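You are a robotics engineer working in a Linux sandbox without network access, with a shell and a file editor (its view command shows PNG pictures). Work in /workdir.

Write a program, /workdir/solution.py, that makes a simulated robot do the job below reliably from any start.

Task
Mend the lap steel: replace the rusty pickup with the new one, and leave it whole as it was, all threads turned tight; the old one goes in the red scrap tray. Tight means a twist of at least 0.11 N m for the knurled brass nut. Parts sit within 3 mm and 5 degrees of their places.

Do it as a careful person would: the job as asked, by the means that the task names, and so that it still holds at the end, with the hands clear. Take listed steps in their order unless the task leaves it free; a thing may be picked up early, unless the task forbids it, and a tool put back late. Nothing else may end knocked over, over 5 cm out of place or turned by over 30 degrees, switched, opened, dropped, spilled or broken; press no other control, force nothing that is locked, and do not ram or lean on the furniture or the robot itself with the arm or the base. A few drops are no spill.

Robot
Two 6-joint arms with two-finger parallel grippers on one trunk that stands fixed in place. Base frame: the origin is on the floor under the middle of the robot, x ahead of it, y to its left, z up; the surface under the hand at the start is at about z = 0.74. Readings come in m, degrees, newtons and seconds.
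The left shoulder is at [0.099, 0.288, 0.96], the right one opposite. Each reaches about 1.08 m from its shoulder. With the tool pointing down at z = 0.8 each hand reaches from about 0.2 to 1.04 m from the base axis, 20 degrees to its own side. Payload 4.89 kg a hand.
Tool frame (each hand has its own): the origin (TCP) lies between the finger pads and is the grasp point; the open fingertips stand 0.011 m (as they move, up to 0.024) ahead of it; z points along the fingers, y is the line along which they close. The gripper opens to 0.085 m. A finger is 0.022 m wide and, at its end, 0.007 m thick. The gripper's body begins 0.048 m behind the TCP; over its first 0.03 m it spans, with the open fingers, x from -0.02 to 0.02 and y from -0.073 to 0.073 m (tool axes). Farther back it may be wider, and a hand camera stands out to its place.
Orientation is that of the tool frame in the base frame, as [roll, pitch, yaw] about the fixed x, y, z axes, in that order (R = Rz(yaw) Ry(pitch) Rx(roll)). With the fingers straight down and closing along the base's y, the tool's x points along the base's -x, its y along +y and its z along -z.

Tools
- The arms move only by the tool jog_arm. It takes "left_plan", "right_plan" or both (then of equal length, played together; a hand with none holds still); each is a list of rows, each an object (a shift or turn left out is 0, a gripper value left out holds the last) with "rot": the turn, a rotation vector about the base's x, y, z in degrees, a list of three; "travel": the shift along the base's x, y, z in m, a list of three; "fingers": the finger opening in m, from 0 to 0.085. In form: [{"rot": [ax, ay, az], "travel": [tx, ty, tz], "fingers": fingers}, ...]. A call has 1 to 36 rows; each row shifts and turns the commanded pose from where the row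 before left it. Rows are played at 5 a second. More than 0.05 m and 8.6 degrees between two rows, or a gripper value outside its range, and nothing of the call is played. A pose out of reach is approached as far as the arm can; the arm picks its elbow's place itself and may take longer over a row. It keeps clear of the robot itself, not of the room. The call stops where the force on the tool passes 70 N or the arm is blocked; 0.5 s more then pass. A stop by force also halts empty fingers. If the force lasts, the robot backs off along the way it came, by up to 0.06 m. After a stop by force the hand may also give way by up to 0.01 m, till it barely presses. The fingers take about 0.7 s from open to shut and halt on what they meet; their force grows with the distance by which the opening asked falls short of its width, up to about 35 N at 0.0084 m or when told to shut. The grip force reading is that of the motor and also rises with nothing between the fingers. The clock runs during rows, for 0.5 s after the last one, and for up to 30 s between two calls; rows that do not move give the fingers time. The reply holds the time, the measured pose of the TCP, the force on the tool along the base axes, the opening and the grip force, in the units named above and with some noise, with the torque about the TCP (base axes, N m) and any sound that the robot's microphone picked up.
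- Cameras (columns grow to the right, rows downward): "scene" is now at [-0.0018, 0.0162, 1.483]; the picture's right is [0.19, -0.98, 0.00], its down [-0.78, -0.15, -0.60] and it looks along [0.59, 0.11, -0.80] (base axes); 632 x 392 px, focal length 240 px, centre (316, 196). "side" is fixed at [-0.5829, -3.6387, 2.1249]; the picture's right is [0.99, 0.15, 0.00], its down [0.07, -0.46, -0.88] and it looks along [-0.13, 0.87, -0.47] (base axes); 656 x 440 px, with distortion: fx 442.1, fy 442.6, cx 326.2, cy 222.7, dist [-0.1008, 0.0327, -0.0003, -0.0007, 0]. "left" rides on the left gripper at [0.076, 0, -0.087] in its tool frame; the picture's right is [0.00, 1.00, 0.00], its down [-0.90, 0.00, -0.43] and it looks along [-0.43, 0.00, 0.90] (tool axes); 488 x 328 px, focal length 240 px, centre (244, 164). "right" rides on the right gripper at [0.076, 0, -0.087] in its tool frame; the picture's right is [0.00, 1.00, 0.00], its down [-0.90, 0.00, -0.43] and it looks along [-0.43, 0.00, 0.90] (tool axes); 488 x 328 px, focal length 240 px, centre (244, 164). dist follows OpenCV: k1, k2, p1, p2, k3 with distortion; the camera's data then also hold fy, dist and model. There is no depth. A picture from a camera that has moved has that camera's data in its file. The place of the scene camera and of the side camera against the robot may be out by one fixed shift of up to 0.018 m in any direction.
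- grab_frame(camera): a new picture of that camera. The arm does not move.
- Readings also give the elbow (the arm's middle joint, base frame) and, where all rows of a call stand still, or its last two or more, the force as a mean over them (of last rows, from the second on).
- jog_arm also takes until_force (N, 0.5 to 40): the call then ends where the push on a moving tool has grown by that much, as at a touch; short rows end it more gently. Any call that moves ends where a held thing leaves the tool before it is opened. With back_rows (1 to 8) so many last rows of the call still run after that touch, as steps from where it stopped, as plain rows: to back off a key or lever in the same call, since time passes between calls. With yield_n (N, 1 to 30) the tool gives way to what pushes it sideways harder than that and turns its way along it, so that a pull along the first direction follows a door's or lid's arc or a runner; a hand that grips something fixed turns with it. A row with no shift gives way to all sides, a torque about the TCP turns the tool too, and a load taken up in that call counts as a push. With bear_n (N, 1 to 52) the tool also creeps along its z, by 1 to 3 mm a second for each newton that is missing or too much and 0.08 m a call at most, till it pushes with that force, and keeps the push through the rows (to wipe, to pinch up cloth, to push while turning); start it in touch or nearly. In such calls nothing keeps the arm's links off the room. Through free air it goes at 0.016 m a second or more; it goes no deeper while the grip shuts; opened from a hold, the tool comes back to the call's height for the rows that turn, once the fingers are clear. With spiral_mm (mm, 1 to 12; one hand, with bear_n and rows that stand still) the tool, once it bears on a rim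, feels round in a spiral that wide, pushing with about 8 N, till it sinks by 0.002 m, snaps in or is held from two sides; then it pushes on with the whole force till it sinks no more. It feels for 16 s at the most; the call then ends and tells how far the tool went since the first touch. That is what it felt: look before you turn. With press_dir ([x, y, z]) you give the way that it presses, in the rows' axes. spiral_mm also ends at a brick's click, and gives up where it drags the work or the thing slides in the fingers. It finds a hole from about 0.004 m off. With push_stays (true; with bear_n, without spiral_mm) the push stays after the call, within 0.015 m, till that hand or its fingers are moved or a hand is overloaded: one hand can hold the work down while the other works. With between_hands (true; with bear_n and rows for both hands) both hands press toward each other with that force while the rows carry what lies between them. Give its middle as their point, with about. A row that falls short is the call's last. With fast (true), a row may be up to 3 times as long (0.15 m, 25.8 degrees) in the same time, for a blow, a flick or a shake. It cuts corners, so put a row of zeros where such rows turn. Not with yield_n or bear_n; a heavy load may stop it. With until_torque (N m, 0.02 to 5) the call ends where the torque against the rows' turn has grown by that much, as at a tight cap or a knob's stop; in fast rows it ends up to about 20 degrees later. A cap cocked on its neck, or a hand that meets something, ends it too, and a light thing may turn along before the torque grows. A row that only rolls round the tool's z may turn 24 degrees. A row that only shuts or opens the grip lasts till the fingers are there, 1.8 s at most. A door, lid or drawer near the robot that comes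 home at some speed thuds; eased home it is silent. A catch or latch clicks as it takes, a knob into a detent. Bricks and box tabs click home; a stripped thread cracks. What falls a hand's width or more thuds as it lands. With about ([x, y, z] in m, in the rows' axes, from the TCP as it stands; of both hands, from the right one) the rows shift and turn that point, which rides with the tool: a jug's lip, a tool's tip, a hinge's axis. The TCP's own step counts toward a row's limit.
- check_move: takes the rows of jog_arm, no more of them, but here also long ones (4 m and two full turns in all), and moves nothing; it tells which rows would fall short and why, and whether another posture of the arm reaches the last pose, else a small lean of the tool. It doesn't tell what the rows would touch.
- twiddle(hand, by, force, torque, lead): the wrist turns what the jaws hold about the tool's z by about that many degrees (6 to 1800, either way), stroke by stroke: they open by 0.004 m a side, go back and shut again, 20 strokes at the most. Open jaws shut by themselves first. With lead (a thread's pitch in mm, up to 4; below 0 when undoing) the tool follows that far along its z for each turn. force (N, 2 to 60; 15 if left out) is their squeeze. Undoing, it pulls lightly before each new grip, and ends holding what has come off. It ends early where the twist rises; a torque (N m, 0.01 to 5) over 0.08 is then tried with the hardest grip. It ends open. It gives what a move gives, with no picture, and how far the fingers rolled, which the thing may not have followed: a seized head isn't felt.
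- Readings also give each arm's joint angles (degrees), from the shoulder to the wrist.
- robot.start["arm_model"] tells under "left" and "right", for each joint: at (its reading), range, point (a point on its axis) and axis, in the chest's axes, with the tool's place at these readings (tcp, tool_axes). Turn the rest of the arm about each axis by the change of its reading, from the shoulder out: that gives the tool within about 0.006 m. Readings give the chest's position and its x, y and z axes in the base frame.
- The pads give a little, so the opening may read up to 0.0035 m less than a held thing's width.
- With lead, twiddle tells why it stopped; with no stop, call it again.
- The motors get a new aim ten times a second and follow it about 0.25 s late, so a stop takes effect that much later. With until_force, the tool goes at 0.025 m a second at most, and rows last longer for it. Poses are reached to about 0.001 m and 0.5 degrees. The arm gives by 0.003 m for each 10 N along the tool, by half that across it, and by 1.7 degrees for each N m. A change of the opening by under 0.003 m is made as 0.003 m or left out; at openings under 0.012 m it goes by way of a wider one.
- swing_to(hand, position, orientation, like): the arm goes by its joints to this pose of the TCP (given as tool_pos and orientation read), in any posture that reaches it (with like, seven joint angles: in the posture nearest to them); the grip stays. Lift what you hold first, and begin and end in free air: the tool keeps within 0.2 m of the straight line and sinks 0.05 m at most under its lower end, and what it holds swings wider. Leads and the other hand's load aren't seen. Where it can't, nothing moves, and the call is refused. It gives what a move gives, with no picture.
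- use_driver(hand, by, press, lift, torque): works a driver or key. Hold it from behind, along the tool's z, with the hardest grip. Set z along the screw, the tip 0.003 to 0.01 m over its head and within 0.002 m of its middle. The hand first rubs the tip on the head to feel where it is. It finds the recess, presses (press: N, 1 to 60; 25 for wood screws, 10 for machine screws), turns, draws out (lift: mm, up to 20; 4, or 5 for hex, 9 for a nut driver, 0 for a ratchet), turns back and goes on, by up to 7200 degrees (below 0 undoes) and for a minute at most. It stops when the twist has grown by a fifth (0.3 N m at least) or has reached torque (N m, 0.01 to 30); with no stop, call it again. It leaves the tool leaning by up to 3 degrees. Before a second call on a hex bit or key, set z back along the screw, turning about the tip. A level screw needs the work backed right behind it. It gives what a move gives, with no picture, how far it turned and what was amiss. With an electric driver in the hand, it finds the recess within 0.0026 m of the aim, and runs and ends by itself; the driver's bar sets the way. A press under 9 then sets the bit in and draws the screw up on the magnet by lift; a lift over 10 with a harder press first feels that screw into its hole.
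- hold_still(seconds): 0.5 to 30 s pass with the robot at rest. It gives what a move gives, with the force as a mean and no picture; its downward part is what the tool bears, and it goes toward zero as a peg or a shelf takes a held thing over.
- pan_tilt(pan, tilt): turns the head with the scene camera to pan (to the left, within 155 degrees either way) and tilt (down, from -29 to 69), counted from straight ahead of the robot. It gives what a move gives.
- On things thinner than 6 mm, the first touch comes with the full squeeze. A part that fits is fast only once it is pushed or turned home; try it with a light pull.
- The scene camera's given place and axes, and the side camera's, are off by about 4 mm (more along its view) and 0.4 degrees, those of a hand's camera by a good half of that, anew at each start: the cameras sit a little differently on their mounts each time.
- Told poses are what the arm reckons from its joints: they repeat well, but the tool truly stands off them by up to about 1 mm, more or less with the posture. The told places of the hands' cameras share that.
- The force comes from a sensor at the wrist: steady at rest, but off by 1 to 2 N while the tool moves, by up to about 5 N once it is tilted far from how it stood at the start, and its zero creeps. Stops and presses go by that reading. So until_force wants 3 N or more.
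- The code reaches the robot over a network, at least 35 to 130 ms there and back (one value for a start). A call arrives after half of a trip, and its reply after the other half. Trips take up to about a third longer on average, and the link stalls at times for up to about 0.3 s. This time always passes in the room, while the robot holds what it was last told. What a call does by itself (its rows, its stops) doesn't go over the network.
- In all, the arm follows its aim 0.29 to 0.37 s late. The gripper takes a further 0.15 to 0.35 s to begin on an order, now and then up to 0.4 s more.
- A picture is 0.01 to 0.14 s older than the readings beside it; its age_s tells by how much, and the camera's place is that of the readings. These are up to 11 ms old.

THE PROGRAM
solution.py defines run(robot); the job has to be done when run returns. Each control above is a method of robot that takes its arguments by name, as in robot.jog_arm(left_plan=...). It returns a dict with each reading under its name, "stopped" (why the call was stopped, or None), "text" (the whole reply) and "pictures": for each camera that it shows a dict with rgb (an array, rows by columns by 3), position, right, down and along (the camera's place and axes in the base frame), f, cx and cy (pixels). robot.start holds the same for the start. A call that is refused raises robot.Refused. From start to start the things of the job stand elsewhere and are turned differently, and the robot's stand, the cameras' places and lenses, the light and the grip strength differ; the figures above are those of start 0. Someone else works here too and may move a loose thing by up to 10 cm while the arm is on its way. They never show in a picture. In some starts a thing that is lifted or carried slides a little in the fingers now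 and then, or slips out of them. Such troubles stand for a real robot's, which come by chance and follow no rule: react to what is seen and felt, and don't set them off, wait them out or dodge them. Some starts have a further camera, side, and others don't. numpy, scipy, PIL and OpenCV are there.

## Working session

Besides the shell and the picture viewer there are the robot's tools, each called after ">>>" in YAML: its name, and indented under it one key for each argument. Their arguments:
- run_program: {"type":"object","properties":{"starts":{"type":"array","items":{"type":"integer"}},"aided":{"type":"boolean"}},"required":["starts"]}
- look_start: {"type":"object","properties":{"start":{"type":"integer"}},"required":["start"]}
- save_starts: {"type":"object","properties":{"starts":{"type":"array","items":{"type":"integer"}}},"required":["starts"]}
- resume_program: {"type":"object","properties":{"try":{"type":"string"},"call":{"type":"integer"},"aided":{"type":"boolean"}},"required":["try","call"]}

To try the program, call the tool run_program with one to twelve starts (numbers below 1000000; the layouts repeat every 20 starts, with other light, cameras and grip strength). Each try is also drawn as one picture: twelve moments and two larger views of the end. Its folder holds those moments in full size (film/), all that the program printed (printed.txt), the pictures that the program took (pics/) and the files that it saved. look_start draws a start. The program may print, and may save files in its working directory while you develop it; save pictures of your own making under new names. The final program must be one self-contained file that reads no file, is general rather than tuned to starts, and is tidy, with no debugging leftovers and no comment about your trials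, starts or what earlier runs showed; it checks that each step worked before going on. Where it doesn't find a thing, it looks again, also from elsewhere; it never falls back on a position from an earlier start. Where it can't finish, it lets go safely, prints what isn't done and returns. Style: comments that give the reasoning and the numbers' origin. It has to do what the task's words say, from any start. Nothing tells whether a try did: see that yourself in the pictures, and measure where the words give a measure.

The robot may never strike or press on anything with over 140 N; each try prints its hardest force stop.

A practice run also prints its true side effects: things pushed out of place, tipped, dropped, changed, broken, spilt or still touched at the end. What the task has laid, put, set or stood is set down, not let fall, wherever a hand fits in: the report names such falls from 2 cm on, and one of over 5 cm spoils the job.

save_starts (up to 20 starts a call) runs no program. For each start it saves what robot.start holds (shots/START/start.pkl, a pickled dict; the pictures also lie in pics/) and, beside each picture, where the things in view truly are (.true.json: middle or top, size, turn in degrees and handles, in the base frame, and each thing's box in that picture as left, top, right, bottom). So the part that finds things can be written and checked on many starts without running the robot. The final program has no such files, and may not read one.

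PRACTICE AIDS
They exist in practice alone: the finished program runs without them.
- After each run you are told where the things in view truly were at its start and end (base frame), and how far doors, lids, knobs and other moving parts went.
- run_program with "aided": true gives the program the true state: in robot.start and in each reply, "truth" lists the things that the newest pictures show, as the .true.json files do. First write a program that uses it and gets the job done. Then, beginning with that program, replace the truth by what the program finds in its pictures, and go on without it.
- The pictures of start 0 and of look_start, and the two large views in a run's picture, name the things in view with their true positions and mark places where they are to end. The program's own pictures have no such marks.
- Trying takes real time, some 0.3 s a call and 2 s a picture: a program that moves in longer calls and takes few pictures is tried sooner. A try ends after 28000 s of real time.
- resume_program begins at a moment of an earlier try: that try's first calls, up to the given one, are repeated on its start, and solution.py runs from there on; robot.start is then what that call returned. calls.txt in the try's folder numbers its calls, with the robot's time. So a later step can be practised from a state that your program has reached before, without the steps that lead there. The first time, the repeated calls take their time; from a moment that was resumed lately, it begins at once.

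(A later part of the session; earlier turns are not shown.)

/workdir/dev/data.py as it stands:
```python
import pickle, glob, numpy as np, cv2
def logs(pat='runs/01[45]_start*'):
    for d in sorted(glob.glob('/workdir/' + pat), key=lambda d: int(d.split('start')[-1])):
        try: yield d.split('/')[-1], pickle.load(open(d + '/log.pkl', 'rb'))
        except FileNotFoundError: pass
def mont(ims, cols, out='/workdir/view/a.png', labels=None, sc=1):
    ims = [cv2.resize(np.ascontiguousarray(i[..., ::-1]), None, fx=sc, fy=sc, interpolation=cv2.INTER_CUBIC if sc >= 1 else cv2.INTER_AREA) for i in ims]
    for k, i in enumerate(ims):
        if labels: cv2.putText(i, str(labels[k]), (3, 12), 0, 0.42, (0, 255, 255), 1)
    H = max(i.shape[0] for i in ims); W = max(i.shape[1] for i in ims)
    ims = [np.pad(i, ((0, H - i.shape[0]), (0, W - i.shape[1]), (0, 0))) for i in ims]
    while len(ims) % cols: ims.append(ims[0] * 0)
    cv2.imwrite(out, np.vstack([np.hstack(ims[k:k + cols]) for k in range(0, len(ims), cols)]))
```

```bash
cd /workdir && sed -n 331,700p src/f_job.py
```

```text
            bare = np.mean(view.has_colour(view.sample(pixels[None])[0], WOOD) & view.shows(pixels))
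            return min(bare, 0.9) + 5 * min(relief.room_round(place_of(spot)), 0.085)

        # The first of those that are good enough wins. The one straight in front is kept for the rest,
        # which is less apt to roll over in a fall when it is carried along its length.
        row = (0, -0.1, 0.1, -0.2, -0.3) if part is REST else (-0.1, 0.1, -0.2, 0, -0.3)
        spot = max((self.bench @ frame((-0.18, y, 0)) for y in row), key=merit)
        if merit(spot) < 1:
            raise Setback("no bare table in sight")
        return spot

    def park(self, part):
        self.rise(CARRY)
        spot = self.free_spot(part)
        self.go_over(place_of(spot), CARRY, yaw_of(spot))
        self.watch_held(self.look())
        if self.lower_to(spot, 0.012) > 0.006:
            raise Setback("something lies in the way on the table")
        self.release(spot)

    def scrap(self, part):
        self.go_over(place_of(self.places[TRAY]), CARRY, yaw_of(self.bench))
        view = self.look()
        self.watch_held(view)
        tray = self.places[TRAY] if self.spot(TRAY, view) else self.find_tray()
        floor = frame((*tray[:2, 3], self.table + TRAY_FLOOR), yaw=wrapped(yaw_of(tray), 90))
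        self.go_over(place_of(floor), CARRY, yaw_of(floor))
        if self.lower_to(floor, TRAY.height + 0.005) > 0.006:
            raise Setback("the pickup came down on the tray's rim")
        self.release(floor)
        if not self.is_scrapped(part):
            raise Setback("the pickup isn't in the tray")

    def seat(self, part):
        """Put the pickup into its pocket, or the rest onto its two posts."""
        self.watch_held(self.watch_guitar())
        seat = self.seat_of(part)
        # A part that misses stands at least 5 mm high, on the pocket's rim or on a post. Only then is it
        # felt in: the spiral would drag the whole guitar along by a part that is home already.
        if self.lower_to(seat, 0.017) > 0.004:
            self.arm.jog([{}] * 5, bear_n=5, spiral_mm=3)
            self.check_held()
            if self.height_over(seat) > 0.004:
                raise Setback(f"the {part.name} didn't go home")
        self.release(seat)
        if not self.is_seated(part):
            raise Setback(f"the {part.name} doesn't sit in its place")

    # ----- parts that have tumbled or lie hemmed in

    def get_ready(self, part):
        """See that the part lies upright, with room for the fingers beside its middle. Returns that grasp."""
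        for _ in range(TRIES):
            if self.held:
                self.lay_out(part)
            pose, grasp = self.find(part), self.grasp_of(part)
            if tilt_of(pose) < 6 and grasp.plain and grasp.depth > 0.005:
                self.astray.discard(part)
                return grasp
            self.astray.add(part)
            if tilt_of(pose) > 160 and self.has_room(part, place_of(pose)):
                self.turn_over(part)
            else:
                self.reach_for(grasp.tool, grasp.opening)
                self.take_hold(part, grasp.opening)
        raise GiveUp(f"the {part.name} won't lie upright")

    def has_room(self, part, place):
        """Whether the hand can lean over there: in front of the guitar, and 0.43 m from the wall on the left."""
        x, y, _ = apply(inv(self.bench), place)
        return x < 0 and y < 0.12 and self.relief(but=part).room_round(place) > 0.06

    def reach_for(self, tool, opening):
        self.go_over(place_of(tool), CARRY, yaw_of(tool))
        self.ease_to(raised(tool, 0.035), opening)
        self.arm.move_exactly(raised(tool, 0.035))
        self.ease_to(raised(self.arm.pose, -0.035))

    def lay_out(self, part):
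        """Put a part that is held anyhow on the bare table, tipped toward lying flat."""
        place = place_of(self.arm.pose)
        if not self.has_room(part, place):
            self.rise(CARRY + 0.02)     # it may hang lower than a part that is held level
            place = place_of(self.free_spot(part))
            self.go_over(place, CARRY + 0.02, yaw_of(self.arm.pose))
        in_hand = hand_down((0, 0, 0)) @ self.grip
        yaw = yaw_of(self.bench) - wrapped(heading_of(in_hand), 180)
        # From its side, a part falls flat once it is tipped by 32 degrees. Past 42 the gripper's
        # knuckles would come down to the table, and past a lean of -25 the camera.
        face = in_hand[:3, 2] * (1 if tilt_of(in_hand) < 115 else -1)
        roll, lean, _ = Rotation.align_vectors(UP, face)[0].as_rotvec(degrees=True)
        self.let_down(part, place, hand_down((0, 0, 0), yaw, np.clip(lean, -25, 42), np.clip(roll, -42, 42)))

    def let_down(self, part, place, hand):
        """Turn the hand like this, set the part on the table and draw the fingers out along their length."""
        points = apply(hand @ self.grip @ part.middle, part.shell[:, POINT])
        tool = frame((*(place - points.mean(0))[:2], self.table - points[:, 2].min())) @ hand
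        self.rise(0.075)
        self.arm.move(raised(tool, 0.045), step=0.01, until_force=8)
        self.check_held()
        self.arm.set_down(self.table)
        self.held, self.places[part] = None, tool @ self.grip
        self.arm.move(hand_down((*place[:2], self.table + CARRY), yaw_of(hand)))

    def turn_over(self, part):
        """Take a part that lies on its back with the hand leaning one way, and lean it the other way.

        That leaves a pickup or the nut on its side. The rest is too long for that: stood on end,
        it goes to the other hand, which does the second quarter of the turn.
        """
        middle = self.places[part] @ part.middle
        across_ends = part.length < WIDE
        span = part.length if across_ends else part.width
        yaw = wrapped(heading_of(middle) + 90 * across_ends, 180) if part.period else yaw_of(self.bench)
        # At a lean of 20 degrees a fingertip's lower corner is 4 mm under its middle.
        tips = frame((*middle[:2, 3], self.table + 0.006), yaw=yaw) @ frame((0 if across_ends else -0.018, 0, 0))
        opening = min(span + 0.014, WIDE)
        self.reach_for(tips_at(place_of(tips), yaw, -20, span), opening)
        self.take_hold(part, opening)
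        if across_ends:
            self.let_down(part, place_of(middle), hand_down((0, 0, 0), yaw_of(self.bench) + 90, 55))
        else:
            self.hand_over(part, place_of(middle))

    def hand_over(self, part, place):
        # The hands meet midway between the shoulders, just high enough for the wrists to clear the
        # table. They lean 70 degrees each, and their 22 mm pads lie 36 mm apart along the rest.
        meeting = np.array([place[0], -0.03, self.table + 0.14])
        giving = tips_at(meeting + [0, -0.003, 0.036], 90, 70, part.width) @ frame((0, 0, -0.006))
        taking = tips_at(meeting, -90, 70, part.width)
        self.go_over(meeting, 0.18, 90)
        self.arm.move_exactly(giving)
        self.check_held()
        try:
            self.helper.move(hand_down(meeting + [0, -0.2, 0.05], -90), fingers=part.width + 0.02)
            self.helper.move_exactly(taking @ frame((0, 0, -0.04)))
            self.helper.move(taking, step=0.004, until_force=6)
            self.helper.grip(0)
            if abs(self.helper.opening - part.width) > 0.004:
                self.helper.let_go()
                raise Setback(f"the right hand missed the {part.name}")
            self.held, self.places[part] = None, frame(place)
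            self.arm.let_go()
            self.arm.move(self.arm.pose @ frame((0, 0, -0.1)))
            self.go_over(apply(self.bench, (0, 0.25, 0)), SURVEY, yaw_of(self.bench))
            self.helper.move(tips_at((*meeting[:2], self.table + CARRY), -90, -20, part.width), step=0.02)
            for height in (CARRY, 0.025):
                self.helper.move(tips_at((place[0] + 0.018, place[1], self.table + height), 0, -20, part.width), step=0.02)
            self.helper.set_down(self.table)
        finally:
            self.stand_helper_aside()

    # ----- the nut

    def unscrew(self):
        """Six turns of thread; a call does about two and a half, and ends holding the nut once it is off."""
        for _ in range(6):
            self.arm.twiddle(by=-1800, force=25, torque=0.4, lead=-PITCH)
            if self.arm.opening < NUT.width + 0.002:
                return
        raise Setback("the nut didn't come off")

    def screw_on(self, part):
        self.watch_held(self.watch_guitar())
        seat = self.seat_of(part)
        self.go_over(place_of(seat), CARRY, yaw_of(seat))
        self.lower_to(seat, STUD_TOP + 0.009)
        # Half a turn under a light push starts the thread; it has taken if it withstands a pull.
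        self.arm.jog([{"rot": [0, 0, -20]}] * 9, bear_n=3)
        self.check_held()
        sunk = seat[2, 3] + STUD_TOP - (self.arm.pose @ self.grip)[2, 3]
        holds = self.arm.move(raised(self.arm.pose, 0.005), step=0.5 * MM, until_force=5)
        self.check_held()
        if not holds and sunk > 0.0025:     # its two faces look alike, but only one takes the thread
            self.grip = self.grip @ frame((0, 0, part.height), roll=180)
            self.astray.add(part)
            raise Setback("the nut slides down over the stud, so it is upside down")
        if not holds:
            raise Setback("the nut didn't take the thread")
        self.held, self.places[part] = None, raised(seat, STUD_TOP)
        self.regrip_nut(STUD_TOP, 0)
        if not any(self.arm.twiddle(by=1800, force=15, torque=0.08, lead=PITCH) for _ in range(5)):
            raise Setback("the nut turns without getting firm")
        if not self.is_seated(part):
            raise Setback("the nut is firm before it is down")

    def regrip_nut(self, height, yaw):
        """Stand the open fingers round the nut, on the stud's axis."""
        self.arm.grip(NUT.width + 0.014)
        grasp = hand_down(place_of(self.seat_of(NUT)) + [0, 0, height + NUT.hold], yaw_of(self.bench) + yaw)
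        self.arm.move(raised(self.arm.pose, grasp[2, 3] + 0.015 - self.arm.pose[2, 3]), step=0.01)
        self.arm.move_exactly(raised(grasp, 0.015))
        self.ease_to(raised(self.arm.pose, -0.015))

    def tighten(self):
        """Turn on in small steps, reading the twist after each: it grows by 0.015 N m a degree."""
        self.go_over(place_of(self.seat_of(NUT)), CARRY, yaw_of(self.bench))
        self.regrip_nut(0, 30)
        zero = self.arm.twist
        self.arm.grip(0)
        readings, narrowest, twist = [0], self.arm.opening, 0
        for _ in range(30):
            self.arm.jog([{"rot": [0, 0, -3]}])
            readings.append(self.arm.twist - zero)
            twist = max(twist, np.mean(readings[-2:]))      # never on the strength of one reading
            narrowest = min(narrowest, self.arm.opening)
            slipping = self.arm.opening > narrowest + 0.3 * MM      # the pads ride up over the knurl
            if twist > TWIST_AIM or (slipping and twist > 1.8 * TIGHT):
                break
        self.arm.grip(NUT.width + 0.014)
        if twist < 1.3 * TIGHT:
            raise Setback(f"the nut took a twist of only {twist:.2f} N m")
        print(f"The nut took a twist of {twist:.2f} N m.")

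    # ----- the steps

    def bring(self, part, put_down):
        if part in self.mounted:
            self.watch_guitar()
        if part in self.astray or not self.held:
            self.pick(part)
        put_down(part)

    def inspect(self):
        if not self.is_scrapped(OLD):
            self.bring(OLD, self.scrap)
        for part in (REST, NUT):
            if not self.is_seated(part):
                raise Setback(f"the {part.name} doesn't show in its place")

    def steps(self):
        return [("find the lap steel, the new pickup and the tray", self.take_stock),
                ("take the nut off", lambda: self.bring(NUT, self.park)),
                ("take the hand rest off", lambda: self.bring(REST, self.park)),
                ("put the rusty pickup in the scrap tray", lambda: self.bring(OLD, self.scrap)),
                ("fit the new pickup", lambda: self.bring(NEW, self.seat)),
                ("put the hand rest back", lambda: self.bring(REST, self.seat)),
                ("run the nut down", lambda: self.bring(NUT, self.screw_on)),
                ("tighten the nut", self.tighten),
                ("check the whole", self.inspect)]

    def attempt(self, name, step):
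        for _ in range(TRIES):
            try:
                return step()
            except (Setback, self.robot.Refused) as trouble:
                print(f"Setback in '{name}': {trouble}.")
        raise GiveUp(f"{TRIES} tries came to nothing")

    def withdraw(self):
        """Set down what is still held, on bare table if there is any, and lift the hand clear."""
        with suppress(Setback, self.robot.Refused):
            if self.held:
                self.park(self.held)
        with suppress(Setback, self.robot.Refused):
            if self.held:
                self.arm.touch_down(self.arm.pose[2, 3] - self.table)
                self.release(self.arm.pose @ self.grip)
            self.arm.grip(min(self.arm.opening + 0.012, WIDE))
            self.rise(SURVEY)


def run(robot):
    job = Job(robot)
    to_do = job.steps()
    try:
        while to_do:
            job.attempt(*to_do[0])
            to_do.pop(0)
        print("The lap steel is mended, and the rusty pickup lies in the scrap tray.")
    except GiveUp as reason:
        print(f"Stopped: {reason}. Not done: {'; '.join(name for name, _ in to_do)}.")
    finally:
        job.withdraw()
```

```bash
cd /workdir && cat src/c_view.py src/d_find.py; cat dev/debug.py dev/exp_torture.py; cat dev/seg.sh build.sh; ls; ls runs 2>/dev/null | tail -30
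```

```text
# ---------------------------------------------------------------------------
# Pictures
# ---------------------------------------------------------------------------

def hue(rgb):
    """log(red / green) and log(green / blue); the 8 added keeps the grain of dark pixels small."""
    return -np.diff(np.log(np.maximum(rgb, 0) + 8), axis=-1)


def edginess(image):
    """For eight directions, how clearly each pixel lies on an edge across that direction (up to 1)."""
    down_rows, down_columns = np.gradient(image, axis=(0, 1))
    contrast = np.float32([norm(down_rows * np.cos(a) + down_columns * np.sin(a), axis=2)
                           for a in np.arange(8) * np.pi / 8])
    crosswise = np.roll(contrast, 4, axis=0)
    return (contrast - crosswise) / (contrast + crosswise + 6)


def direction_of(down_rows, down_columns):
    return np.round(np.arctan2(down_columns, down_rows) * 8 / np.pi).astype(int) % 8


class View:
    """A picture with its camera's pose; for the hand camera, with the tool's pose and opening too."""

    def __init__(self, picture, tool=None, opening=None, mount=None):
        self.image = cv2.GaussianBlur(picture["rgb"].astype(np.float32), (0, 0), 0.6)
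        self.focal = picture["f"]
        self.centre = np.array([picture["cx"], picture["cy"]]) - 0.5    # told from the first pixel's corner
        self.tool, self.opening = tool, opening
        self.camera = frame(picture["position"])
        axes = np.transpose([picture["right"], picture["down"], picture["along"]])
        self.camera[:3, :3] = Rotation.from_matrix(axes).as_matrix()
        if mount is not None:
            self.camera = tool @ mount
        # Of the light, nearly grey surfaces (walls, paper, table) the table is the yellowest.
        patches = cv2.resize(self.image, None, fx=0.125, fy=0.125, interpolation=cv2.INTER_AREA)
        hues = hue(patches)
        greyish = (patches.mean(2) > 60) & np.all((hues > (-0.1, -0.05)) & (hues < (0.22, 0.42)), axis=2)
        hues = hues[greyish] if greyish.any() else hues.reshape(-1, 2)
        self.wood = np.median(hues[hues[:, 1] >= np.percentile(hues[:, 1], 70)], axis=0)

    def unmasked(self):
        """The same view with the gripper not left out: for the pads, and for what is between them."""
        view = copy(self)
        view.opening = None
        return view

    def pixels(self, points):
        """Where points given in the camera's axes show."""
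        return self.centre + self.focal * points[..., :2] / np.maximum(points[..., 2:], MM)

    def sample(self, pixels):
        return cv2.remap(self.image, np.clip(pixels, -9, 9999).astype(np.float32), None, cv2.INTER_CUBIC,
                         borderMode=cv2.BORDER_REPLICATE)

    def has_colour(self, rgb, colour):
        low, high = np.transpose(colour) + self.wood
        return np.all((hue(rgb) > low) & (hue(rgb) < high), axis=-1) & (rgb.max(-1) > 30)

    def shows(self, pixels):
        """Whether pixels lie in the picture and clear of the gripper."""
        height, width = self.image.shape[:2]
        u, v = pixels[..., 0], pixels[..., 1]
        free = (u > 3) & (u < width - 4) & (v > 3) & (v < height - 4)
        if self.opening is None:
            return free
        tool_to_camera = inv(self.camera) @ self.tool
        for side in (-1, 1):
            # A finger hides what lies outside its pad and below its tip. Past the pad
            # (35 px) its links fall away toward the picture's corner, 1 px in 3.
            tip = [(x, side * self.opening / 2, fingertip_reach(self.opening)) for x in (0.011, -0.011)]
            near, far = self.pixels(apply(tool_to_camera, tip))
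            outward = side * (u - far[0])
            free &= (outward < -2) | (v < near[1] - 3 + np.maximum(outward - 35, 0) / 3)
        return free & (v < height - 22)     # the palm fills the last rows

    def find_edges(self, pose, edges, reach):
        """Look across each edge of a shape, up to reach pixels, for that edge in the picture.

        The pose is given in the camera's axes. Returns the spots found, the directions
        looked along, a weight for each (0: no edge there) and which edges are in view.
        """
        points = apply(pose, edges[:, POINT])
        spots = self.pixels(points)
        along = self.pixels(points + 0.1 * MM * edges[:, ALONG] @ pose[:3, :3].T) - spots
        along /= norm(along, axis=1, keepdims=True) + 1e-9
        out = edges[:, OUT] @ pose[:3, :3].T
        across = along[:, ::-1] * [-1, 1]
        across *= np.sign(np.sum((self.pixels(points + 0.1 * MM * out) - spots) * across, 1, keepdims=True))
        in_view = self.shows(spots) & facing(edges, place_of(inv(pose)))

        steps = np.arange(-reach - 1, reach + 1.25, 0.5)
        track = spots[:, None] + steps[:, None] * across[:, None]
        colours = np.mean([self.sample(track + k * along[:, None]) for k in (-1, 0, 1)], axis=0)
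        drop = colours[:, :-2] - colours[:, 2:]
        contrast = np.sqrt(np.mean(drop ** 2, axis=2))
        before, here, after = contrast[:, :-2], contrast[:, 1:-1], contrast[:, 2:]
        is_edge = (here >= before) & (here > after) & (drop.mean(2)[:, 1:-1] * edges[:, [BRIGHT]] >= 0)
        is_edge &= here > 2.5       # grey levels a pixel; the grain of the pictures stays under it
        merit = is_edge * here * np.exp(-(steps[2:-2] / reach) ** 2)
        best = np.arange(len(edges)), merit.argmax(1)
        # The top of a parabola through three samples places the edge between them.
        bend = np.minimum(before[best] - 2 * here[best] + after[best], -1e-6)
        offset = is_edge[best] * (steps[2:-2][best[1]] + 0.25 * (before[best] - after[best]) / bend)
        weight = in_view * is_edge[best] * np.minimum(here[best] / 12, 1)
        return spots + offset[:, None] * across, across, weight, in_view

    def from_above(self, middle, z, cells, step):
        """The level plane at height z as a map (rows along x), and where it is in view."""
        offsets = np.arange(-cells, cells + 1) * step
        x, y = np.meshgrid(middle[0] + offsets, middle[1] + offsets, indexing="ij")
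        pixels = self.pixels(apply(inv(self.camera), np.dstack([x, y, np.full_like(x, z)])))
        return self.sample(pixels), self.shows(pixels)


def refine(layout, spread):
    """Adjust some unknowns till shapes lie on their edges in the pictures.

    layout(unknowns) lists (view, pose in the camera's axes, edges); spread is how far each
    unknown is expected to be from zero. Edges are sought anew in each round, within a
    shrinking reach, and those that disagree with the rest count for less. Returns the
    unknowns and, for each entry of the layout, the share of its edges found within a pixel.
    """
    unknowns = np.zeros(len(spread))
    stiffness = np.asarray(spread, float) ** -2

    def misses(values):
        return [np.sum((view.pixels(apply(pose, edges[:, POINT])) - spots) * across, axis=1)
                for (view, pose, edges), (spots, across, _, _) in zip(layout(values), found)]

    for reach in (6, 4, 3, 2, 2):
        found = [view.find_edges(pose, edges, reach) for view, pose, edges in layout(unknowns)]
        trust = np.concatenate([weight for _, _, weight, _ in found]) / (0.3 * reach) ** 2
        miss = np.concatenate(misses(unknowns))
        slope = np.array([np.concatenate(misses(unknowns + 0.01 * unit)) - miss
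                          for unit in np.eye(len(spread))]) / 0.01
        change = np.zeros(len(spread))
        for tolerance in (1.0, 0.5, 0.25, 0.2):
            weight = trust / (1 + ((miss + change @ slope) / (tolerance * reach)) ** 2)
            change = -np.linalg.solve(slope * weight @ slope.T + np.diag(stiffness),
                                      slope * weight @ miss + stiffness * unknowns)
        unknowns = unknowns + change
    shares = []
    for (_, pose, edges), miss, (_, _, weight, in_view) in zip(layout(unknowns), misses(unknowns), found):
        # Half a shape is easily mimicked, so at least 80 % of what could show has to be answered for.
        could_show = max(facing(edges, place_of(inv(pose))).sum(), 1)
        shares.append(np.sum((weight > 0) & (abs(miss) < 1)) / max(in_view.sum(), 0.8 * could_show))
    return unknowns, shares


# How far a pose is expected to be from its first guess: x, y, z in mm, then roll, pitch, yaw.
LYING = (5, 5, 0.3, 0.02, 0.02, 4)      # flat on a surface of known height
LEVEL = (5, 5, 4, 0.02, 0.02, 4)        # flat, at a height not so well known
ON_STUD = (0.3, 1, 4, 0.02, 0.02, 4)    # where the line of sight meets the stud tells the height
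GRIPPED = (1, 0.5, 4, 0.02, 0.02, 0.5)  # centred and squared by the pads, but free to slide down
ASKEW = (3, 3, 4, 1, 5, 2)              # propped up on something, or pivoted in the fingers
TUMBLED = (3, 3, 3, 8, 4, 4)            # any way up, and seen from several sides
SURE = 0.62     # share of edges; a thing in view has about 0.9, a look-alike 0.55 or less


def fit(view, thing, guess, spread):
    """The thing's pose near a guess, and the share of its edges that bear it out (0 in a wrong colour)."""
    to_camera = inv(view.camera)
    change, (share,) = refine(lambda x: [(view, to_camera @ nudged(guess, x), thing.edges)], spread)
    pose = nudged(guess, change)
    face = view.pixels(apply(to_camera @ pose, thing.face))
    in_view = view.shows(face)
    coloured = view.has_colour(view.sample(face[None])[0], thing.colour) & in_view
    return pose, share * (coloured.sum() > 0.25 * in_view.sum())


def best_of(results):
    return max(results, key=lambda result: result[1], default=(None, 0))


def best_fit(view, thing, guesses, spread):
    """The pose that the picture bears out best, or None if it bears out none."""
    pose, share = best_of(fit(view, thing, guess, spread) for guess in guesses)
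    # One picture tells a height only to 1 or 2 % of its distance, and a tilt to 2 degrees.
    # So a part counts as propped up or tilted only where that fits clearly better.
    if thing.seat is not None and 0.3 < share < 0.85:
        other, its_share = fit(view, thing, pose, LEVEL)
        if its_share > share + 0.1:
            pose, share = other, its_share
        other, its_share = best_of(fit(view, thing, nudged(pose, (0, 0, lift, 0, pitch)), ASKEW)
                                   for pitch in (-12, -6, 6, 12) for lift in (0, 5))
        if thing.period and its_share > share + 0.1 and tilt_of(inv(pose) @ other) > 3:
            pose, share = other, its_share
    return pose if share >= SURE else None


def likely_poses(view, thing, middle, radius, step=0.002, yaws=None, least=0.5):
    """Slide and turn the thing over a map of the level surface round middle; return the best places.

    A place scores up to 1 for the thing's colour on its face but not around it,
    and up to 1 for edges that run the right way.
    """
    cells, margin = int(radius / step) + 1, int(norm(thing.around[:, :2], axis=1).max() / step) + 2
    top, in_view = view.from_above(middle, middle[2] + thing.height, cells + margin, step)
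    top = cv2.GaussianBlur(top, (0, 0), 0.8)
    coloured = (view.has_colour(top, thing.colour) & in_view).astype(np.float32)
    edges = in_view * edginess(top)
    size = 2 * cells + 1

    def mean_at(maps, points):
        corners = np.round(points[:, :2] / step).astype(int) + margin
        return sum(m[i:i + size, j:j + size] for m, (i, j) in zip(maps, corners)) / len(points)

    yaws = np.arange(0, max(thing.period, 1), 3) if yaws is None else yaws
    scores = []
    for yaw in yaws:
        turn = frame(yaw=yaw)
        out = apply(turn, thing.edges[:, OUT])
        ways = direction_of(out[:, 0], out[:, 1])
        scores.append(mean_at([edges[way] for way in ways], apply(turn, thing.edges[:, POINT]))
                      + mean_at(repeat(coloured), apply(turn, thing.face))
                      - mean_at(repeat(coloured), apply(turn, thing.around)))
    scores, poses = np.array(scores), []
    while len(poses) < 4 and scores.max() > least:
        k, i, j = np.unravel_index(scores.argmax(), scores.shape)
        poses.append(frame(middle + np.array([i - cells, j - cells, 0]) * step, yaw=yaws[k]))
        scores[:, max(i - 4, 0):i + 5, max(j - 4, 0):j + 5] = 0
    return poses


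def calibrate(views, guitar):
    """Find how the hand camera truly sits on the gripper, and the guitar's pose with it.

    The told mount is off by up to 5 mm, and the parts fit within 0.6 mm. The open pads
    show where the camera is on the hand; the guitar, seen from several sides, how it is turned.
    Returns mount, guitar pose and the smaller of the two shares of edges found.
    """
    told = inv(views[0].tool) @ views[0].camera
    whole = [view.unmasked() for view in views]

    def pads(mount):
        return [(view, inv(mount), PADS) for view in whole]

    def both(x):
        moved = nudged(mount, x[:6])
        return pads(moved) + [(view, inv(view.tool @ moved) @ nudged(guitar, x[6:]), GUITAR.edges)
                              for view in views]

    def from_pads(guess):
        shift, shares = refine(lambda x: pads(nudged(guess, x)), (3, 3, 3))
        return nudged(guess, shift), np.mean(shares)

    # The pads' edges lie close together, so begin from several sides and keep the best.
    mount, _ = best_of(from_pads(nudged(told, (x, y, 0))) for x in (-3, 0, 3) for y in (-3, 0, 3))
    change, shares = refine(both, (2, 2, 2, 0.3, 0.3, 0.3, 5, 5, 3, 0.05, 0.05, 2))
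    return (nudged(mount, change[:6]), nudged(guitar, change[6:]),
            min(np.mean(shares[:len(views)]), np.mean(shares[len(views):])))




# ======== development wrappers (not part of the final program) ========
import pickle as _pk, traceback as _tb, builtins as _b
_LOG, _OUT = [], []
def _p(*a): _OUT.append(' '.join(str(x) for x in a))
def _ps(T): return f"{np.round(T[:3, 3] * 1000, 1).tolist()} yaw {yaw_of(T):.1f} tilt {tilt_of(T):.1f}"
def print(*a): _b.print(*a); _p('PRINT', *a)
class _Spy:
    def __init__(s, r): s._r = r; s.start = r.start; s.Refused = r.Refused
    def __getattr__(s, n):
        def f(**kw):
            r = getattr(s._r, n)(**kw); _N[0] += 1
            if n == 'grab_frame': _LOG.append(dict(n=_N[0], cam=kw['camera'], pic=r['pictures'][kw['camera']], truth=r.get('truth')))
            elif 'left_tool_pos' in r:
                side = 'right_' if 'right_plan' in kw else 'left_'; g = lambda k: r[side + k]
                _p(f"#{_N[0]} {n}{' R' * (side == 'right_')} {({k: v for k, v in kw.items() if 'plan' not in k and k != 'hand'}) or ''} t={r['time']} p={g('tool_pos')} o={g('orientation')} F={g('ft_force')} T={g('wrist_torque')} w={g('width')} g={g('gripper_force')}", f"J={g('joint angles')}" * bool(tilt_of(frame((0, 0, 0), *g('orientation'))) < 170), r.get('fingers rolled', ''), (r['stopped'] or '')[:90], [l for l in r['text'].split('\n') if 'sound' in l or 'heard' in l] or '')
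            return r
        return f
_N = [0]
_look = Job.look
def look(s):
    v = _look(s); _LOG[-1].update(tool=v.tool, opening=v.opening, mount=s.mount, held=s.held and s.held.name, grip=s.grip, places={k.name: p.copy() for k, p in s.places.items()}); _p(f'#{_N[0]} look'); return v
Job.look = look
_bf = best_fit
def best_fit(view, thing, guesses, spread):
    p = _bf(view, thing, guesses, spread)
    q = best_of(fit(view, thing, g, spread) for g in ([p] if p is not None else guesses))[1]
    _p('   FIT', thing.name, {LYING: 'lying', LEVEL: 'level', GRIPPED: 'gripped'}.get(spread, 'level'), f'q={q:.2f}', None if p is None else _ps(p), '| hand ' + _ps(inv(view.tool) @ p) if p is not None and spread == GRIPPED else '')
    return p
def _fmt(x):
    if isinstance(x, Thing): return x.name
    if isinstance(x, Grasp): return f'Grasp({_ps(x.tool)} open {x.opening*1000:.1f} depth {x.depth*1000:.1f} plain {x.plain})'
    if isinstance(x, tuple): return ' '.join(str(_fmt(y)) for y in x)
    if isinstance(x, np.ndarray): return _ps(x) if x.shape == (4, 4) else np.round(x, 4).tolist()
    return x
def _wrap(name):
    f = getattr(Job, name)
    def g(s, *a):
        _p('>>', name, *[_fmt(x) for x in a if not callable(x)])
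        r = f(s, *a)
        if r is not None: _p('<<', name, _fmt(r))
        return r
    setattr(Job, name, g)
for _n in 'attempt pick lower_to height_over free_spot is_seated is_scrapped release measure_guitar find look_round lay_out let_down turn_over hand_over take_hold grasp_of find_tray'.split(): _wrap(_n)
_run = run
def run(robot):
    try: _run(_Spy(robot))
    except Exception: print(_tb.format_exc())
    finally:
        open('out.txt', 'w').write('\n'.join(_OUT) + '\n'); _pk.dump(_LOG, open('log.pkl', 'wb'))

_NAME = {NUT: 'knurled brass nut', REST: 'hand rest', OLD: 'rusty pickup', NEW: 'new pickup'}
def _tr(part):
    t = [t for t in _LOG[-1]['truth'] or [] if t['name'] == _NAME[part]]
    return t[0] if t else None
def print(*a):
    _p('PRINT', *a)
    if 'slipped' not in a[0] and 'twist of 0' not in a[0]: _b.print(a[0].split(': ', 1)[-1] if a[0].startswith('Setb') else a[0][-600:])
_J, _R, _DROPS = [], [], {}
_P, _MAX = 0.35, 2
_init = Job.__init__
def _i(s, robot):
    _init(s, robot); _J.append(s); _R.append(np.random.default_rng(int(robot.start['pictures']['scene']['rgb'].sum())))
Job.__init__ = _i
_jog = Arm.jog
def _j(a, rows, **o):
    job, rng = _J[-1], _R[-1]
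    far = norm(np.sum([r.get('travel', [0, 0, 0]) for r in rows], axis=0))
    if a is job.arm and job.held and far > 0.02 and 'until_force' not in o and _DROPS.get(job.held, 0) < _MAX and rng.random() < _P * (1.5 if far > 0.1 else 0.7):
        _DROPS[job.held] = _DROPS.get(job.held, 0) + 1
        k = rng.integers(len(rows)); rows = [dict(r) for r in rows[:k + 4]] + [{}, {}]
        rows[k]['fingers'] = a.opening + 0.006
        _p('INJECT', job.held.name, k); _jog(a, rows, **o); _jog(a, [{'fingers': 0}])
        return 'dropped'
    return _jog(a, rows, **o)
Arm.jog = _j
_lr = Job.look_round
def _l(s, part, place):
    r = _lr(s, part, place); t = _tr(part)
    _p('   TRUE', t and (np.round(np.array(t['centre']) * 1000).tolist(), 'bench', np.round(apply(inv(s.bench), t['centre']) * 1000).tolist(), t['yaw'], t['tilt']), 'err', t and r[0] is not None and np.round((place_of(r[0] @ part.middle) - t['centre']) * 1000, 1).tolist())
    return r
Job.look_round = _l
#!/bin/sh
sed -n "/^#$2 /,/^#$3 /p" /workdir/runs/$1/out.txt | grep -v ' look$' | sed 's/ jog_arm//; s/ t=[0-9.]*//; s/ J=\[[^]]*\]//; s/ T=\[[^]]*\]//; s/until_force/uf/' | grep -v '^>> grasp_of' | cut -c1-170
#!/bin/sh
cd /workdir; cat src/[0a-f]_*.py > solution.py
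[ "$1" = dbg ] && cat dev/debug.py $2 >> solution.py
python -c "import solution"; rm -rf __pycache__; wc -l solution.py
build.sh
dev
pics
runs
shots
solution.py
src
start0
view
022_start23
022_start30
023_start22
023_start23
023_start30
024_start0
024_start1
024_start2
024_start3
025_start23
026_start23
027_start23
028_start30
029_start10
029_start11
029_start4
029_start5
029_start6
029_start7
029_start8
029_start9
030_start10
030_start12
030_start13
030_start14
030_start15
030_start16
030_start17
030_start18
030_start19
```

```bash
cd /workdir && cat dev/lib.py dev/tort.py dev/sub.py dev/exp_hand.py dev/rep.py
```

```text
import glob
SC = []; FLOOR = [3.5]
for _f in sorted(glob.glob('/workdir/src/[a-d]_*.py')): exec(compile(open(_f).read(), _f, 'exec'))
from data import *
np.set_printoptions(precision=2, suppress=True, linewidth=220)
def tool_of(e): return frame(e['pos'], *e['ori'])
def view_of(e, mount=None, mask=True): return View(e['pic'], tool_of(e), e['width'] if mask else None, mount)
def tr(e, name):
    t = [t for t in e['truth'] if t['name'] == name]
    return t[0] if t else None
def draw(v, items, sc=2, crop=None):
    im = cv2.resize((255 * (np.clip(v.image, 0, 255) / 255) ** .8).astype('u1'), None, fx=sc, fy=sc, interpolation=cv2.INTER_CUBIC)
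    for T, E in items:
        sp, ac, w, iv = v.find_edges(T, E, 2); U = v.pixels(apply(T, E[:, :3]))
        for u, s, a, b in zip(U, sp, w, iv):
            if abs(u).max() < 2000: cv2.circle(im, tuple(np.round(((u + .5) * sc - .5) * 8).astype(int).tolist()), 8, (0, 0, 255) if not b else (0, 255, 0) if a > 0 and norm(u - s) < 1 else (255, 0, 0), -1, cv2.LINE_AA, 3)
    if crop:
        c = np.clip((U.mean(0) * sc).astype(int), crop, np.array(im.shape[1::-1]) - crop); im = im[c[1] - crop[1]:c[1] + crop[1], c[0] - crop[0]:c[0] + crop[0]]
    return im
def nlog(d): return {e['n']: e for e in pickle.load(open(f'/workdir/runs/{d}/log.pkl', 'rb'))}
def nview(e): return View(e['pic'], e['tool'], e['opening'], e['mount'])
def crop_at(v, p, half=60, sc=3):
    u = v.pixels(apply(inv(v.camera), np.array(p))); 
    im = cv2.getRectSubPix(v.image, (2 * half, 2 * half), tuple(map(float, u)))
    return cv2.resize((255 * (np.clip(im, 0, 255) / 255) ** .8).astype('u1'), None, fx=sc, fy=sc, interpolation=cv2.INTER_CUBIC)
import sys,glob,re,ast
import numpy as np
full='-v' in sys.argv
for d in sorted(sum([glob.glob(f'/workdir/runs/{a}' if 'start' in a else f'/workdir/runs/{a}_start*') for a in sys.argv[1:]], []), key=lambda d: int(d.split('start')[-1])):
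    out=[]; n=''
    for l in open(d+'/out.txt').read().split('\n'):
        if l.startswith('#'): n=l.split()[0]
        if l.startswith('INJECT'): out.append(f"\n  {n} DROP {l.split()[1]}")
        elif l.startswith('<< look_round'):
            m=re.search(r'tilt (\S+) (\S+)',l); last=f'({float(m[1]):.0f}° q{float(m[2]):.2f}' if m else '(None'
        elif l.startswith('   TRUE'):
            m=re.match(r'   TRUE (.*) err (.*)',l); t=ast.literal_eval(m[1]); e=ast.literal_eval(m[2])
            bad = t and e and (np.linalg.norm(e)>3 or abs(t[4]-float(last[1:].split('°')[0]))>10)
            out.append(last+(f' @{",".join(str(int(x)) for x in t[2])}' if t else '')+(f' !!{n} true {t[4]}° err {e}' if bad else '')+')')
        elif re.match(r'>> (lay_out|turn_over|hand_over)',l): out.append(l.split()[1])
        elif l.startswith('PRINT') and 'slipped' not in l: out.append(f"[{n} {l[6:].split(': ',1)[-1][:48] if 'mended' not in l else 'OK'}]".replace('The nut took a twist of',''))
    print('==',d.split('/')[-1],*out)
def sub(p, *pairs):
    p='/workdir/src/'+p; s=open(p).read()
    for a,b in pairs:
        if isinstance(a,tuple):
            i=s.index(a[0]); j=s.index(a[1],i); s=s[:i]+b+s[j:]
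        else:
            assert s.count(a)==1,(a,s.count(a)); s=s.replace(a,b)
    open(p,'w').write(s)

_ho = Job.hand_over
_gr = Arm.grip
def _g(a, o):
    _gr(a, o)
    if a.side == 'right':
        for c in ('right', 'left', 'scene'): a.robot.grab_frame(camera=c)
Arm.grip = _g
def _run(robot):
    job = Job(robot); job.mounted = {OLD}; job.take_stock()
    job.places[NUT] = job.bench @ frame((-0.18, -0.1, 0)); job.places[REST] = job.bench @ frame((-0.18, 0, 0))
    for k in range(2):
        job.find(REST); _b.print(_ps(job.places[REST]), [(t['centre'], t['yaw'], t['tilt']) for t in _LOG[-1]['truth'] if 'rest' in t['name']])
        try: job.turn_over(REST)
        except Setback as e: _b.print(e); break
        job.astray.add(REST)
    job.find(REST); _b.print(_ps(job.places[REST]), [(t['centre'], t['yaw'], t['tilt']) for t in _LOG[-1]['truth'] if 'rest' in t['name']])
import sys, glob, re, numpy as np
for d in sorted(sum([glob.glob(f'/workdir/runs/{a}_start*') for a in sys.argv[1:]], []), key=lambda d: int(d.split('start')[-1])):
    T = open(d + '/out.txt').read().split('\n'); out = []; step = ''
    for i, l in enumerate(T):
        if l.startswith('>> attempt'): step = l[11:]
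        if l.startswith('>> lower_to') and step in ('fit the new pickup', 'put the hand rest back', 'run the nut down'):
            g = np.array(eval(re.search(r'\[.*?\]', l)[0])); gy = float(re.search(r'yaw (\S+)', l)[1])
            j = next((j for j in range(i, len(T)) if T[j].startswith(('<< lower_to', 'PRINT'))), None)
            if T[j].startswith('PRINT'): continue
            f = T[j - 2]; m = re.search(r'q=(\S+) (\[.*?\]) yaw (\S+) tilt (\S+)', f)
            out.append(step.split()[-2 if 'fit' not in step else -1] + (f' {np.round(np.array(eval(m[2])) - g, 1).tolist()} {float(m[3]) - gy:.1f}' if m else ' None'))
    print(d.split('/')[-1], ' | '.join(out), 'spirals', sum('spiral_mm' in l for l in T), 'nofit', sum('FIT' in l and 'None' in l for l in T), 'minq', min(float(re.search(r'q=(\S+)', l)[1]) for l in T if 'FIT' in l and 'None' not in l), 'g', max(float(re.search(r' g=(\S+)', l)[1]) for l in T if ' g=' in l))
```

```bash
cd /workdir && for a in "030_start18 258 285" "030_start16 215 235" "030_start13 80 100"; do echo "== $a"; dev/seg.sh $a; done
```

```text
== 030_start18 258 285
#258  p=[0.4942, 0.0495, 0.9302] o=[180.0, 0.1, -179.5] F=[0.7, 0.0, -0.5] w=0.0851 g=0.0    
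#259  p=[0.4943, 0.0494, 0.9295] o=[-179.9, -0.2, 100.2] F=[1.2, 0.4, -0.2] w=0.0851 g=0.0    
   FIT scrap tray lying q=0.00 None 
#261  p=[0.4942, 0.0494, 0.9302] o=[-180.0, -0.1, 179.8] F=[0.7, 0.3, -0.5] w=0.0851 g=0.0    
   FIT scrap tray lying q=0.00 None 
#263  p=[0.4947, 0.0494, 0.9298] o=[179.7, 0.1, -99.7] F=[0.9, 0.4, -1.0] w=0.0851 g=0.1    
   FIT scrap tray lying q=0.00 None 
<< look_round [483.0, -12.4, 739.2] yaw 3.6 tilt 0.3 0.9472222222222223
   TRUE ([483.0, -12.0, 745.0], 'bench', [-191.0, -62.0, 5.0], -86.0, 0) err [0.0, -0.4, -1.1]
<< find [483.0, -12.4, 739.9] yaw 3.6 tilt 0.0
<< grasp_of Grasp([483.0, -12.4, 766.7] yaw 3.6 tilt 180.0 open 36.0 depth 7.0 plain True)
#265  p=[0.4826, -0.0124, 0.93] o=[-179.7, -0.1, -176.3] F=[0.4, 0.2, 0.4] w=0.0851 g=0.1    
#266  p=[0.4834, -0.0124, 0.8596] o=[179.8, -0.1, -176.3] F=[1.0, -0.3, 0.0] w=0.0851 g=0.0    
#267 {'uf': 6} p=[0.4829, -0.0123, 0.7912] o=[179.8, 0.1, -176.3] F=[1.0, 0.1, 0.4] w=0.0363 g=0.0    
   FIT hand rest lying q=0.98 [483.0, -12.2, 739.9] yaw 3.5 tilt 0.0 
#269  p=[0.4828, -0.0123, 0.7911] o=[-179.7, 0.1, -176.8] F=[0.6, -0.1, 0.0] w=0.0363 g=0.0    
#270  p=[0.4829, -0.0124, 0.7902] o=[179.8, 0.1, -176.3] F=[1.4, 0.4, -0.1] w=0.0363 g=0.0    
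#271  p=[0.4828, -0.0124, 0.7911] o=[179.8, 0.1, -176.3] F=[1.2, 0.4, 0.0] w=0.0363 g=0.1    
#272 {'uf': 6} p=[0.4831, -0.0121, 0.7676] o=[179.9, 0.1, -176.3] F=[0.5, 0.3, 0.4] w=0.0363 g=0.0   stopped in row 7 (left hand): the force on the tool changed by as muc
PRINT Setback in 'put the hand rest back': the hand met something on its way.
>> pick hand rest
>> find hand rest
<< grasp_of Grasp([483.0, -12.2, 766.7] yaw 3.5 tilt 180.0 open 36.0 depth 7.0 plain True)
#273  p=[0.4831, -0.0123, 0.88] o=[179.9, 0.2, -176.3] F=[0.4, -0.2, -1.1] w=0.0363 g=0.1    
#274  p=[0.4833, -0.0124, 0.8802] o=[179.8, 0.2, -176.3] F=[0.7, -0.4, -0.8] w=0.0851 g=0.0    
   FIT hand rest lying q=1.00 [483.2, -12.2, 739.8] yaw 3.5 tilt 0.0 
<< find [483.2, -12.2, 739.8] yaw 3.5 tilt 0.0
<< grasp_of Grasp([483.2, -12.2, 766.7] yaw 3.5 tilt 180.0 open 36.0 depth 6.9 plain True)
#276  p=[0.4833, -0.0124, 0.8802] o=[179.8, 0.2, -176.3] F=[0.7, -0.3, -1.1] w=0.0851 g=0.1    
#277  p=[0.4831, -0.0112, 0.8598] o=[-179.7, -0.3, -176.8] F=[0.3, 0.3, 0.0] w=0.0851 g=0.1    
#278 {'uf': 6} p=[0.4829, -0.0125, 0.7905] o=[180.0, -0.1, -176.4] F=[0.6, 0.0, 0.2] w=0.0363 g=0.1    
   FIT hand rest lying q=0.96 [482.8, -12.4, 740.0] yaw 3.6 tilt 0.0 
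#280  p=[0.483, -0.0124, 0.7914] o=[180.0, -0.1, -176.4] F=[0.9, 0.1, 0.6] w=0.0363 g=0.1    
#281 {'uf': 6} p=[0.483, -0.0124, 0.7675] o=[180.0, -0.1, -176.4] F=[0.4, 0.2, 0.6] w=0.0363 g=0.1   stopped in row 7 (left hand): the force on the tool changed by as muc
PRINT Setback in 'put the hand rest back': the hand met something on its way.
>> pick hand rest
>> find hand rest
<< grasp_of Grasp([482.8, -12.4, 766.7] yaw 3.6 tilt 180.0 open 36.0 depth 7.0 plain True)
#282  p=[0.4829, -0.0123, 0.8799] o=[180.0, 0.0, -176.4] F=[0.4, 0.1, -0.7] w=0.0363 g=0.1    
#283  p=[0.4829, -0.0126, 0.8804] o=[180.0, -0.1, -176.4] F=[0.8, 0.0, -0.8] w=0.0851 g=0.1    
   FIT hand rest lying q=0.98 [482.9, -12.0, 739.8] yaw 3.5 tilt 0.0 
<< find [482.9, -12.0, 739.8] yaw 3.5 tilt 0.0
<< grasp_of Grasp([482.9, -12.0, 766.7] yaw 3.5 tilt 180.0 open 36.0 depth 6.9 plain True)
#285  p=[0.4828, -0.0114, 0.8804] o=[180.0, -0.1, -176.4] F=[0.6, 0.0, -0.6] w=0.0851 g=0.0    
== 030_start16 215 235
#215  p=[0.502, 0.1919, 0.9295] o=[-180.0, 0.0, -134.7] F=[0.8, -0.2, 0.7] w=0.0 g=19.2    
#216  p=[0.5021, 0.1918, 0.9298] o=[-179.9, -0.2, 99.9] F=[-0.7, 0.8, 0.5] w=0.0852 g=0.1    
   FIT scrap tray lying q=0.78 [653.0, 277.6, 739.4] yaw 89.9 tilt 0.0 
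#218  p=[0.5021, 0.1917, 0.929] o=[179.9, -0.2, -179.7] F=[0.5, -0.2, 0.7] w=0.0852 g=0.0    
   FIT scrap tray lying q=0.78 [652.2, 274.8, 739.3] yaw 90.8 tilt 0.0 
#220  p=[0.5024, 0.1918, 0.9298] o=[179.7, 0.2, -100.0] F=[0.7, 0.4, 0.6] w=0.0852 g=0.1    
   FIT scrap tray lying q=0.86 [653.3, 274.6, 739.1] yaw 89.7 tilt 0.0 
<< look_round [508.9, 185.4, 740.0] yaw 58.8 tilt 8.5 0.8219696969696969
   TRUE ([507.0, 187.0, 751.0], 'bench', [-67.0, 137.0, 11.0], 149.0, 0) err [0.8, -0.4, -0.4]
<< find [507.8, 186.6, 739.6] yaw 58.5 tilt 0.0
<< grasp_of Grasp([507.8, 186.6, 775.3] yaw 58.5 tilt 180.0 open 48.0 depth 9.0 plain True)
#222  p=[0.5079, 0.1863, 0.9299] o=[-179.7, -0.1, -121.2] F=[-0.1, 0.9, 0.6] w=0.0852 g=0.2    
#223  p=[0.5074, 0.1866, 0.8595] o=[-179.8, -0.1, -121.7] F=[0.0, -0.3, 1.7] w=0.0852 g=0.1    
#224 {'uf': 6} p=[0.5077, 0.1869, 0.8012] o=[179.9, 0.2, -121.7] F=[0.0, -0.5, 1.8] w=0.0484 g=0.0    
   FIT new pickup lying q=0.94 [506.9, 187.5, 739.7] yaw 58.8 tilt 0.0 
#226  p=[0.5075, 0.1868, 0.8] o=[179.9, 0.2, -121.2] F=[-0.3, -0.3, 1.6] w=0.0484 g=0.0    
#227  p=[0.5061, 0.1881, 0.8011] o=[179.9, 0.2, -121.2] F=[0.1, 0.7, 1.5] w=0.0484 g=0.1    
#228  p=[0.5075, 0.1871, 0.8012] o=[179.9, 0.2, -121.2] F=[0.4, 0.9, 0.8] w=0.0484 g=0.1    
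#229 {'uf': 6} p=[0.5077, 0.1877, 0.788] o=[179.9, 0.3, -121.1] F=[-0.1, 1.6, 0.1] w=0.048 g=0.2   stopped in row 6 (left hand): the force on the tool changed by as much 
PRINT Setback in 'fit the new pickup': the hand met something on its way.
>> pick new pickup
>> find new pickup
<< grasp_of Grasp([506.9, 187.5, 775.4] yaw 58.8 tilt 180.0 open 48.0 depth 9.0 plain True)
#230  p=[0.5067, 0.1872, 0.8801] o=[179.9, 0.0, -121.2] F=[-0.5, 0.2, 0.1] w=0.0484 g=0.1    
#231  p=[0.5078, 0.1873, 0.88] o=[179.9, 0.0, -121.2] F=[0.0, 0.2, 0.3] w=0.0852 g=0.1    
   FIT new pickup lying q=0.90 [506.9, 187.3, 739.8] yaw 58.8 tilt 0.0 
<< find [506.9, 187.3, 739.8] yaw 58.8 tilt 0.0
<< grasp_of Grasp([506.9, 187.3, 775.5] yaw 58.8 tilt 180.0 open 48.0 depth 9.0 plain True)
#233  p=[0.5067, 0.1871, 0.8799] o=[179.9, 0.0, -121.2] F=[-0.6, 0.3, 0.8] w=0.0852 g=0.1    
#234  p=[0.5066, 0.188, 0.859] o=[179.8, 0.0, -121.2] F=[0.5, 0.7, 1.0] w=0.0852 g=0.0    
#235 {'uf': 6} p=[0.5072, 0.187, 0.8011] o=[-179.5, 0.0, -121.2] F=[0.8, 0.7, 1.9] w=0.0484 g=0.0    
== 030_start13 80 100
#80  p=[0.4667, 0.1499, 0.9301] o=[179.9, -0.3, -179.4] F=[0.4, 0.1, 0.7] w=0.0851 g=0.1    
   FIT scrap tray lying q=0.00 None 
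#82  p=[0.467, 0.1503, 0.93] o=[179.8, 0.2, -100.1] F=[0.1, -1.1, 1.2] w=0.0851 g=0.0    
   FIT scrap tray lying q=0.36 None 
<< look_round [527.7, 181.5, 785.5] yaw -179.2 tilt 178.8 0.9127073906485671
   TRUE ([528.0, 182.0, 781.0], 'bench', [-46.0, 32.0, 41.0], 91.0, 180) err [-0.3, -0.4, -0.2]
<< find [527.7, 181.5, 785.5] yaw -179.2 tilt 178.8
<< grasp_of Grasp([513.7, 181.4, 803.9] yaw 0.8 tilt 180.0 open 28.2 depth 5.6 plain False)
#84  p=[0.5143, 0.1808, 0.9302] o=[179.9, -0.3, -179.3] F=[-0.5, -0.4, 0.2] w=0.0851 g=0.0    
#85  p=[0.5133, 0.1815, 0.8599] o=[-179.7, 0.1, -179.2] F=[0.8, -0.4, 0.9] w=0.0851 g=0.1    
#86 {'uf': 6} p=[0.5139, 0.1814, 0.8391] o=[179.8, 0.1, -179.2] F=[0.2, -0.2, 0.8] w=0.0288 g=0.1    
#87  p=[0.5139, 0.1815, 0.8391] o=[179.8, 0.1, -179.2] F=[0.0, -0.5, 1.0] w=0.0288 g=0.0    
#88 {'uf': 6} p=[0.5136, 0.1815, 0.8155] o=[179.8, 0.1, -179.2] F=[0.3, -0.1, 0.9] w=0.0288 g=0.0   stopped in row 8 (left hand): the force on the tool changed by as much
PRINT Setback in 'take the hand rest off': the hand met something on its way.
>> pick hand rest
>> find hand rest
>> look_round hand rest [0.5277, 0.1815, 0.7855]
#89  p=[0.5135, 0.1814, 0.9305] o=[-180.0, 0.1, -179.2] F=[0.3, -1.2, -0.4] w=0.0288 g=0.1    
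#90  p=[0.528, 0.1815, 0.9292] o=[-179.8, 0.0, 100.1] F=[-0.2, -0.1, 0.1] w=0.0851 g=0.1    
   FIT scrap tray lying q=0.23 None 
#92  p=[0.5279, 0.1814, 0.9304] o=[179.7, -0.3, 180.0] F=[0.0, 0.4, 1.0] w=0.0851 g=0.1    
   FIT scrap tray lying q=0.52 None 
#94  p=[0.5275, 0.182, 0.9303] o=[-179.9, 0.3, -99.6] F=[0.5, -0.5, 0.1] w=0.0851 g=0.1    
   FIT scrap tray lying q=0.68 [654.8, 373.9, 740.1] yaw 87.7 tilt 0.0 
<< look_round [528.0, 181.6, 785.3] yaw -179.1 tilt 179.7 0.8327677224736049
   TRUE ([528.0, 182.0, 781.0], 'bench', [-46.0, 32.0, 41.0], 91.0, 180) err [-0.0, -0.5, -0.5]
<< find [528.0, 181.6, 785.3] yaw -179.1 tilt 179.7
<< grasp_of Grasp([514.0, 181.3, 803.9] yaw 0.9 tilt 180.0 open 28.0 depth 5.5 plain False)
#96  p=[0.5137, 0.1811, 0.9304] o=[-180.0, 0.1, -179.4] F=[0.5, -0.4, 0.1] w=0.0851 g=0.1    
#97  p=[0.5139, 0.1811, 0.8598] o=[179.9, -0.2, -178.8] F=[-0.7, 0.3, 0.6] w=0.0851 g=0.2    
#98 {'uf': 6} p=[0.514, 0.1813, 0.839] o=[180.0, -0.2, -179.3] F=[0.2, -0.4, 0.7] w=0.0279 g=0.0    
#99  p=[0.514, 0.1813, 0.839] o=[180.0, -0.2, -179.3] F=[-0.1, -0.3, 0.9] w=0.0279 g=0.0    
#100 {'uf': 6} p=[0.5136, 0.1814, 0.8155] o=[-179.9, -0.2, -179.3] F=[0.1, 0.3, 1.7] w=0.0279 g=0.1   stopped in row 8 (left hand): the force on the tool changed by as mu
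```

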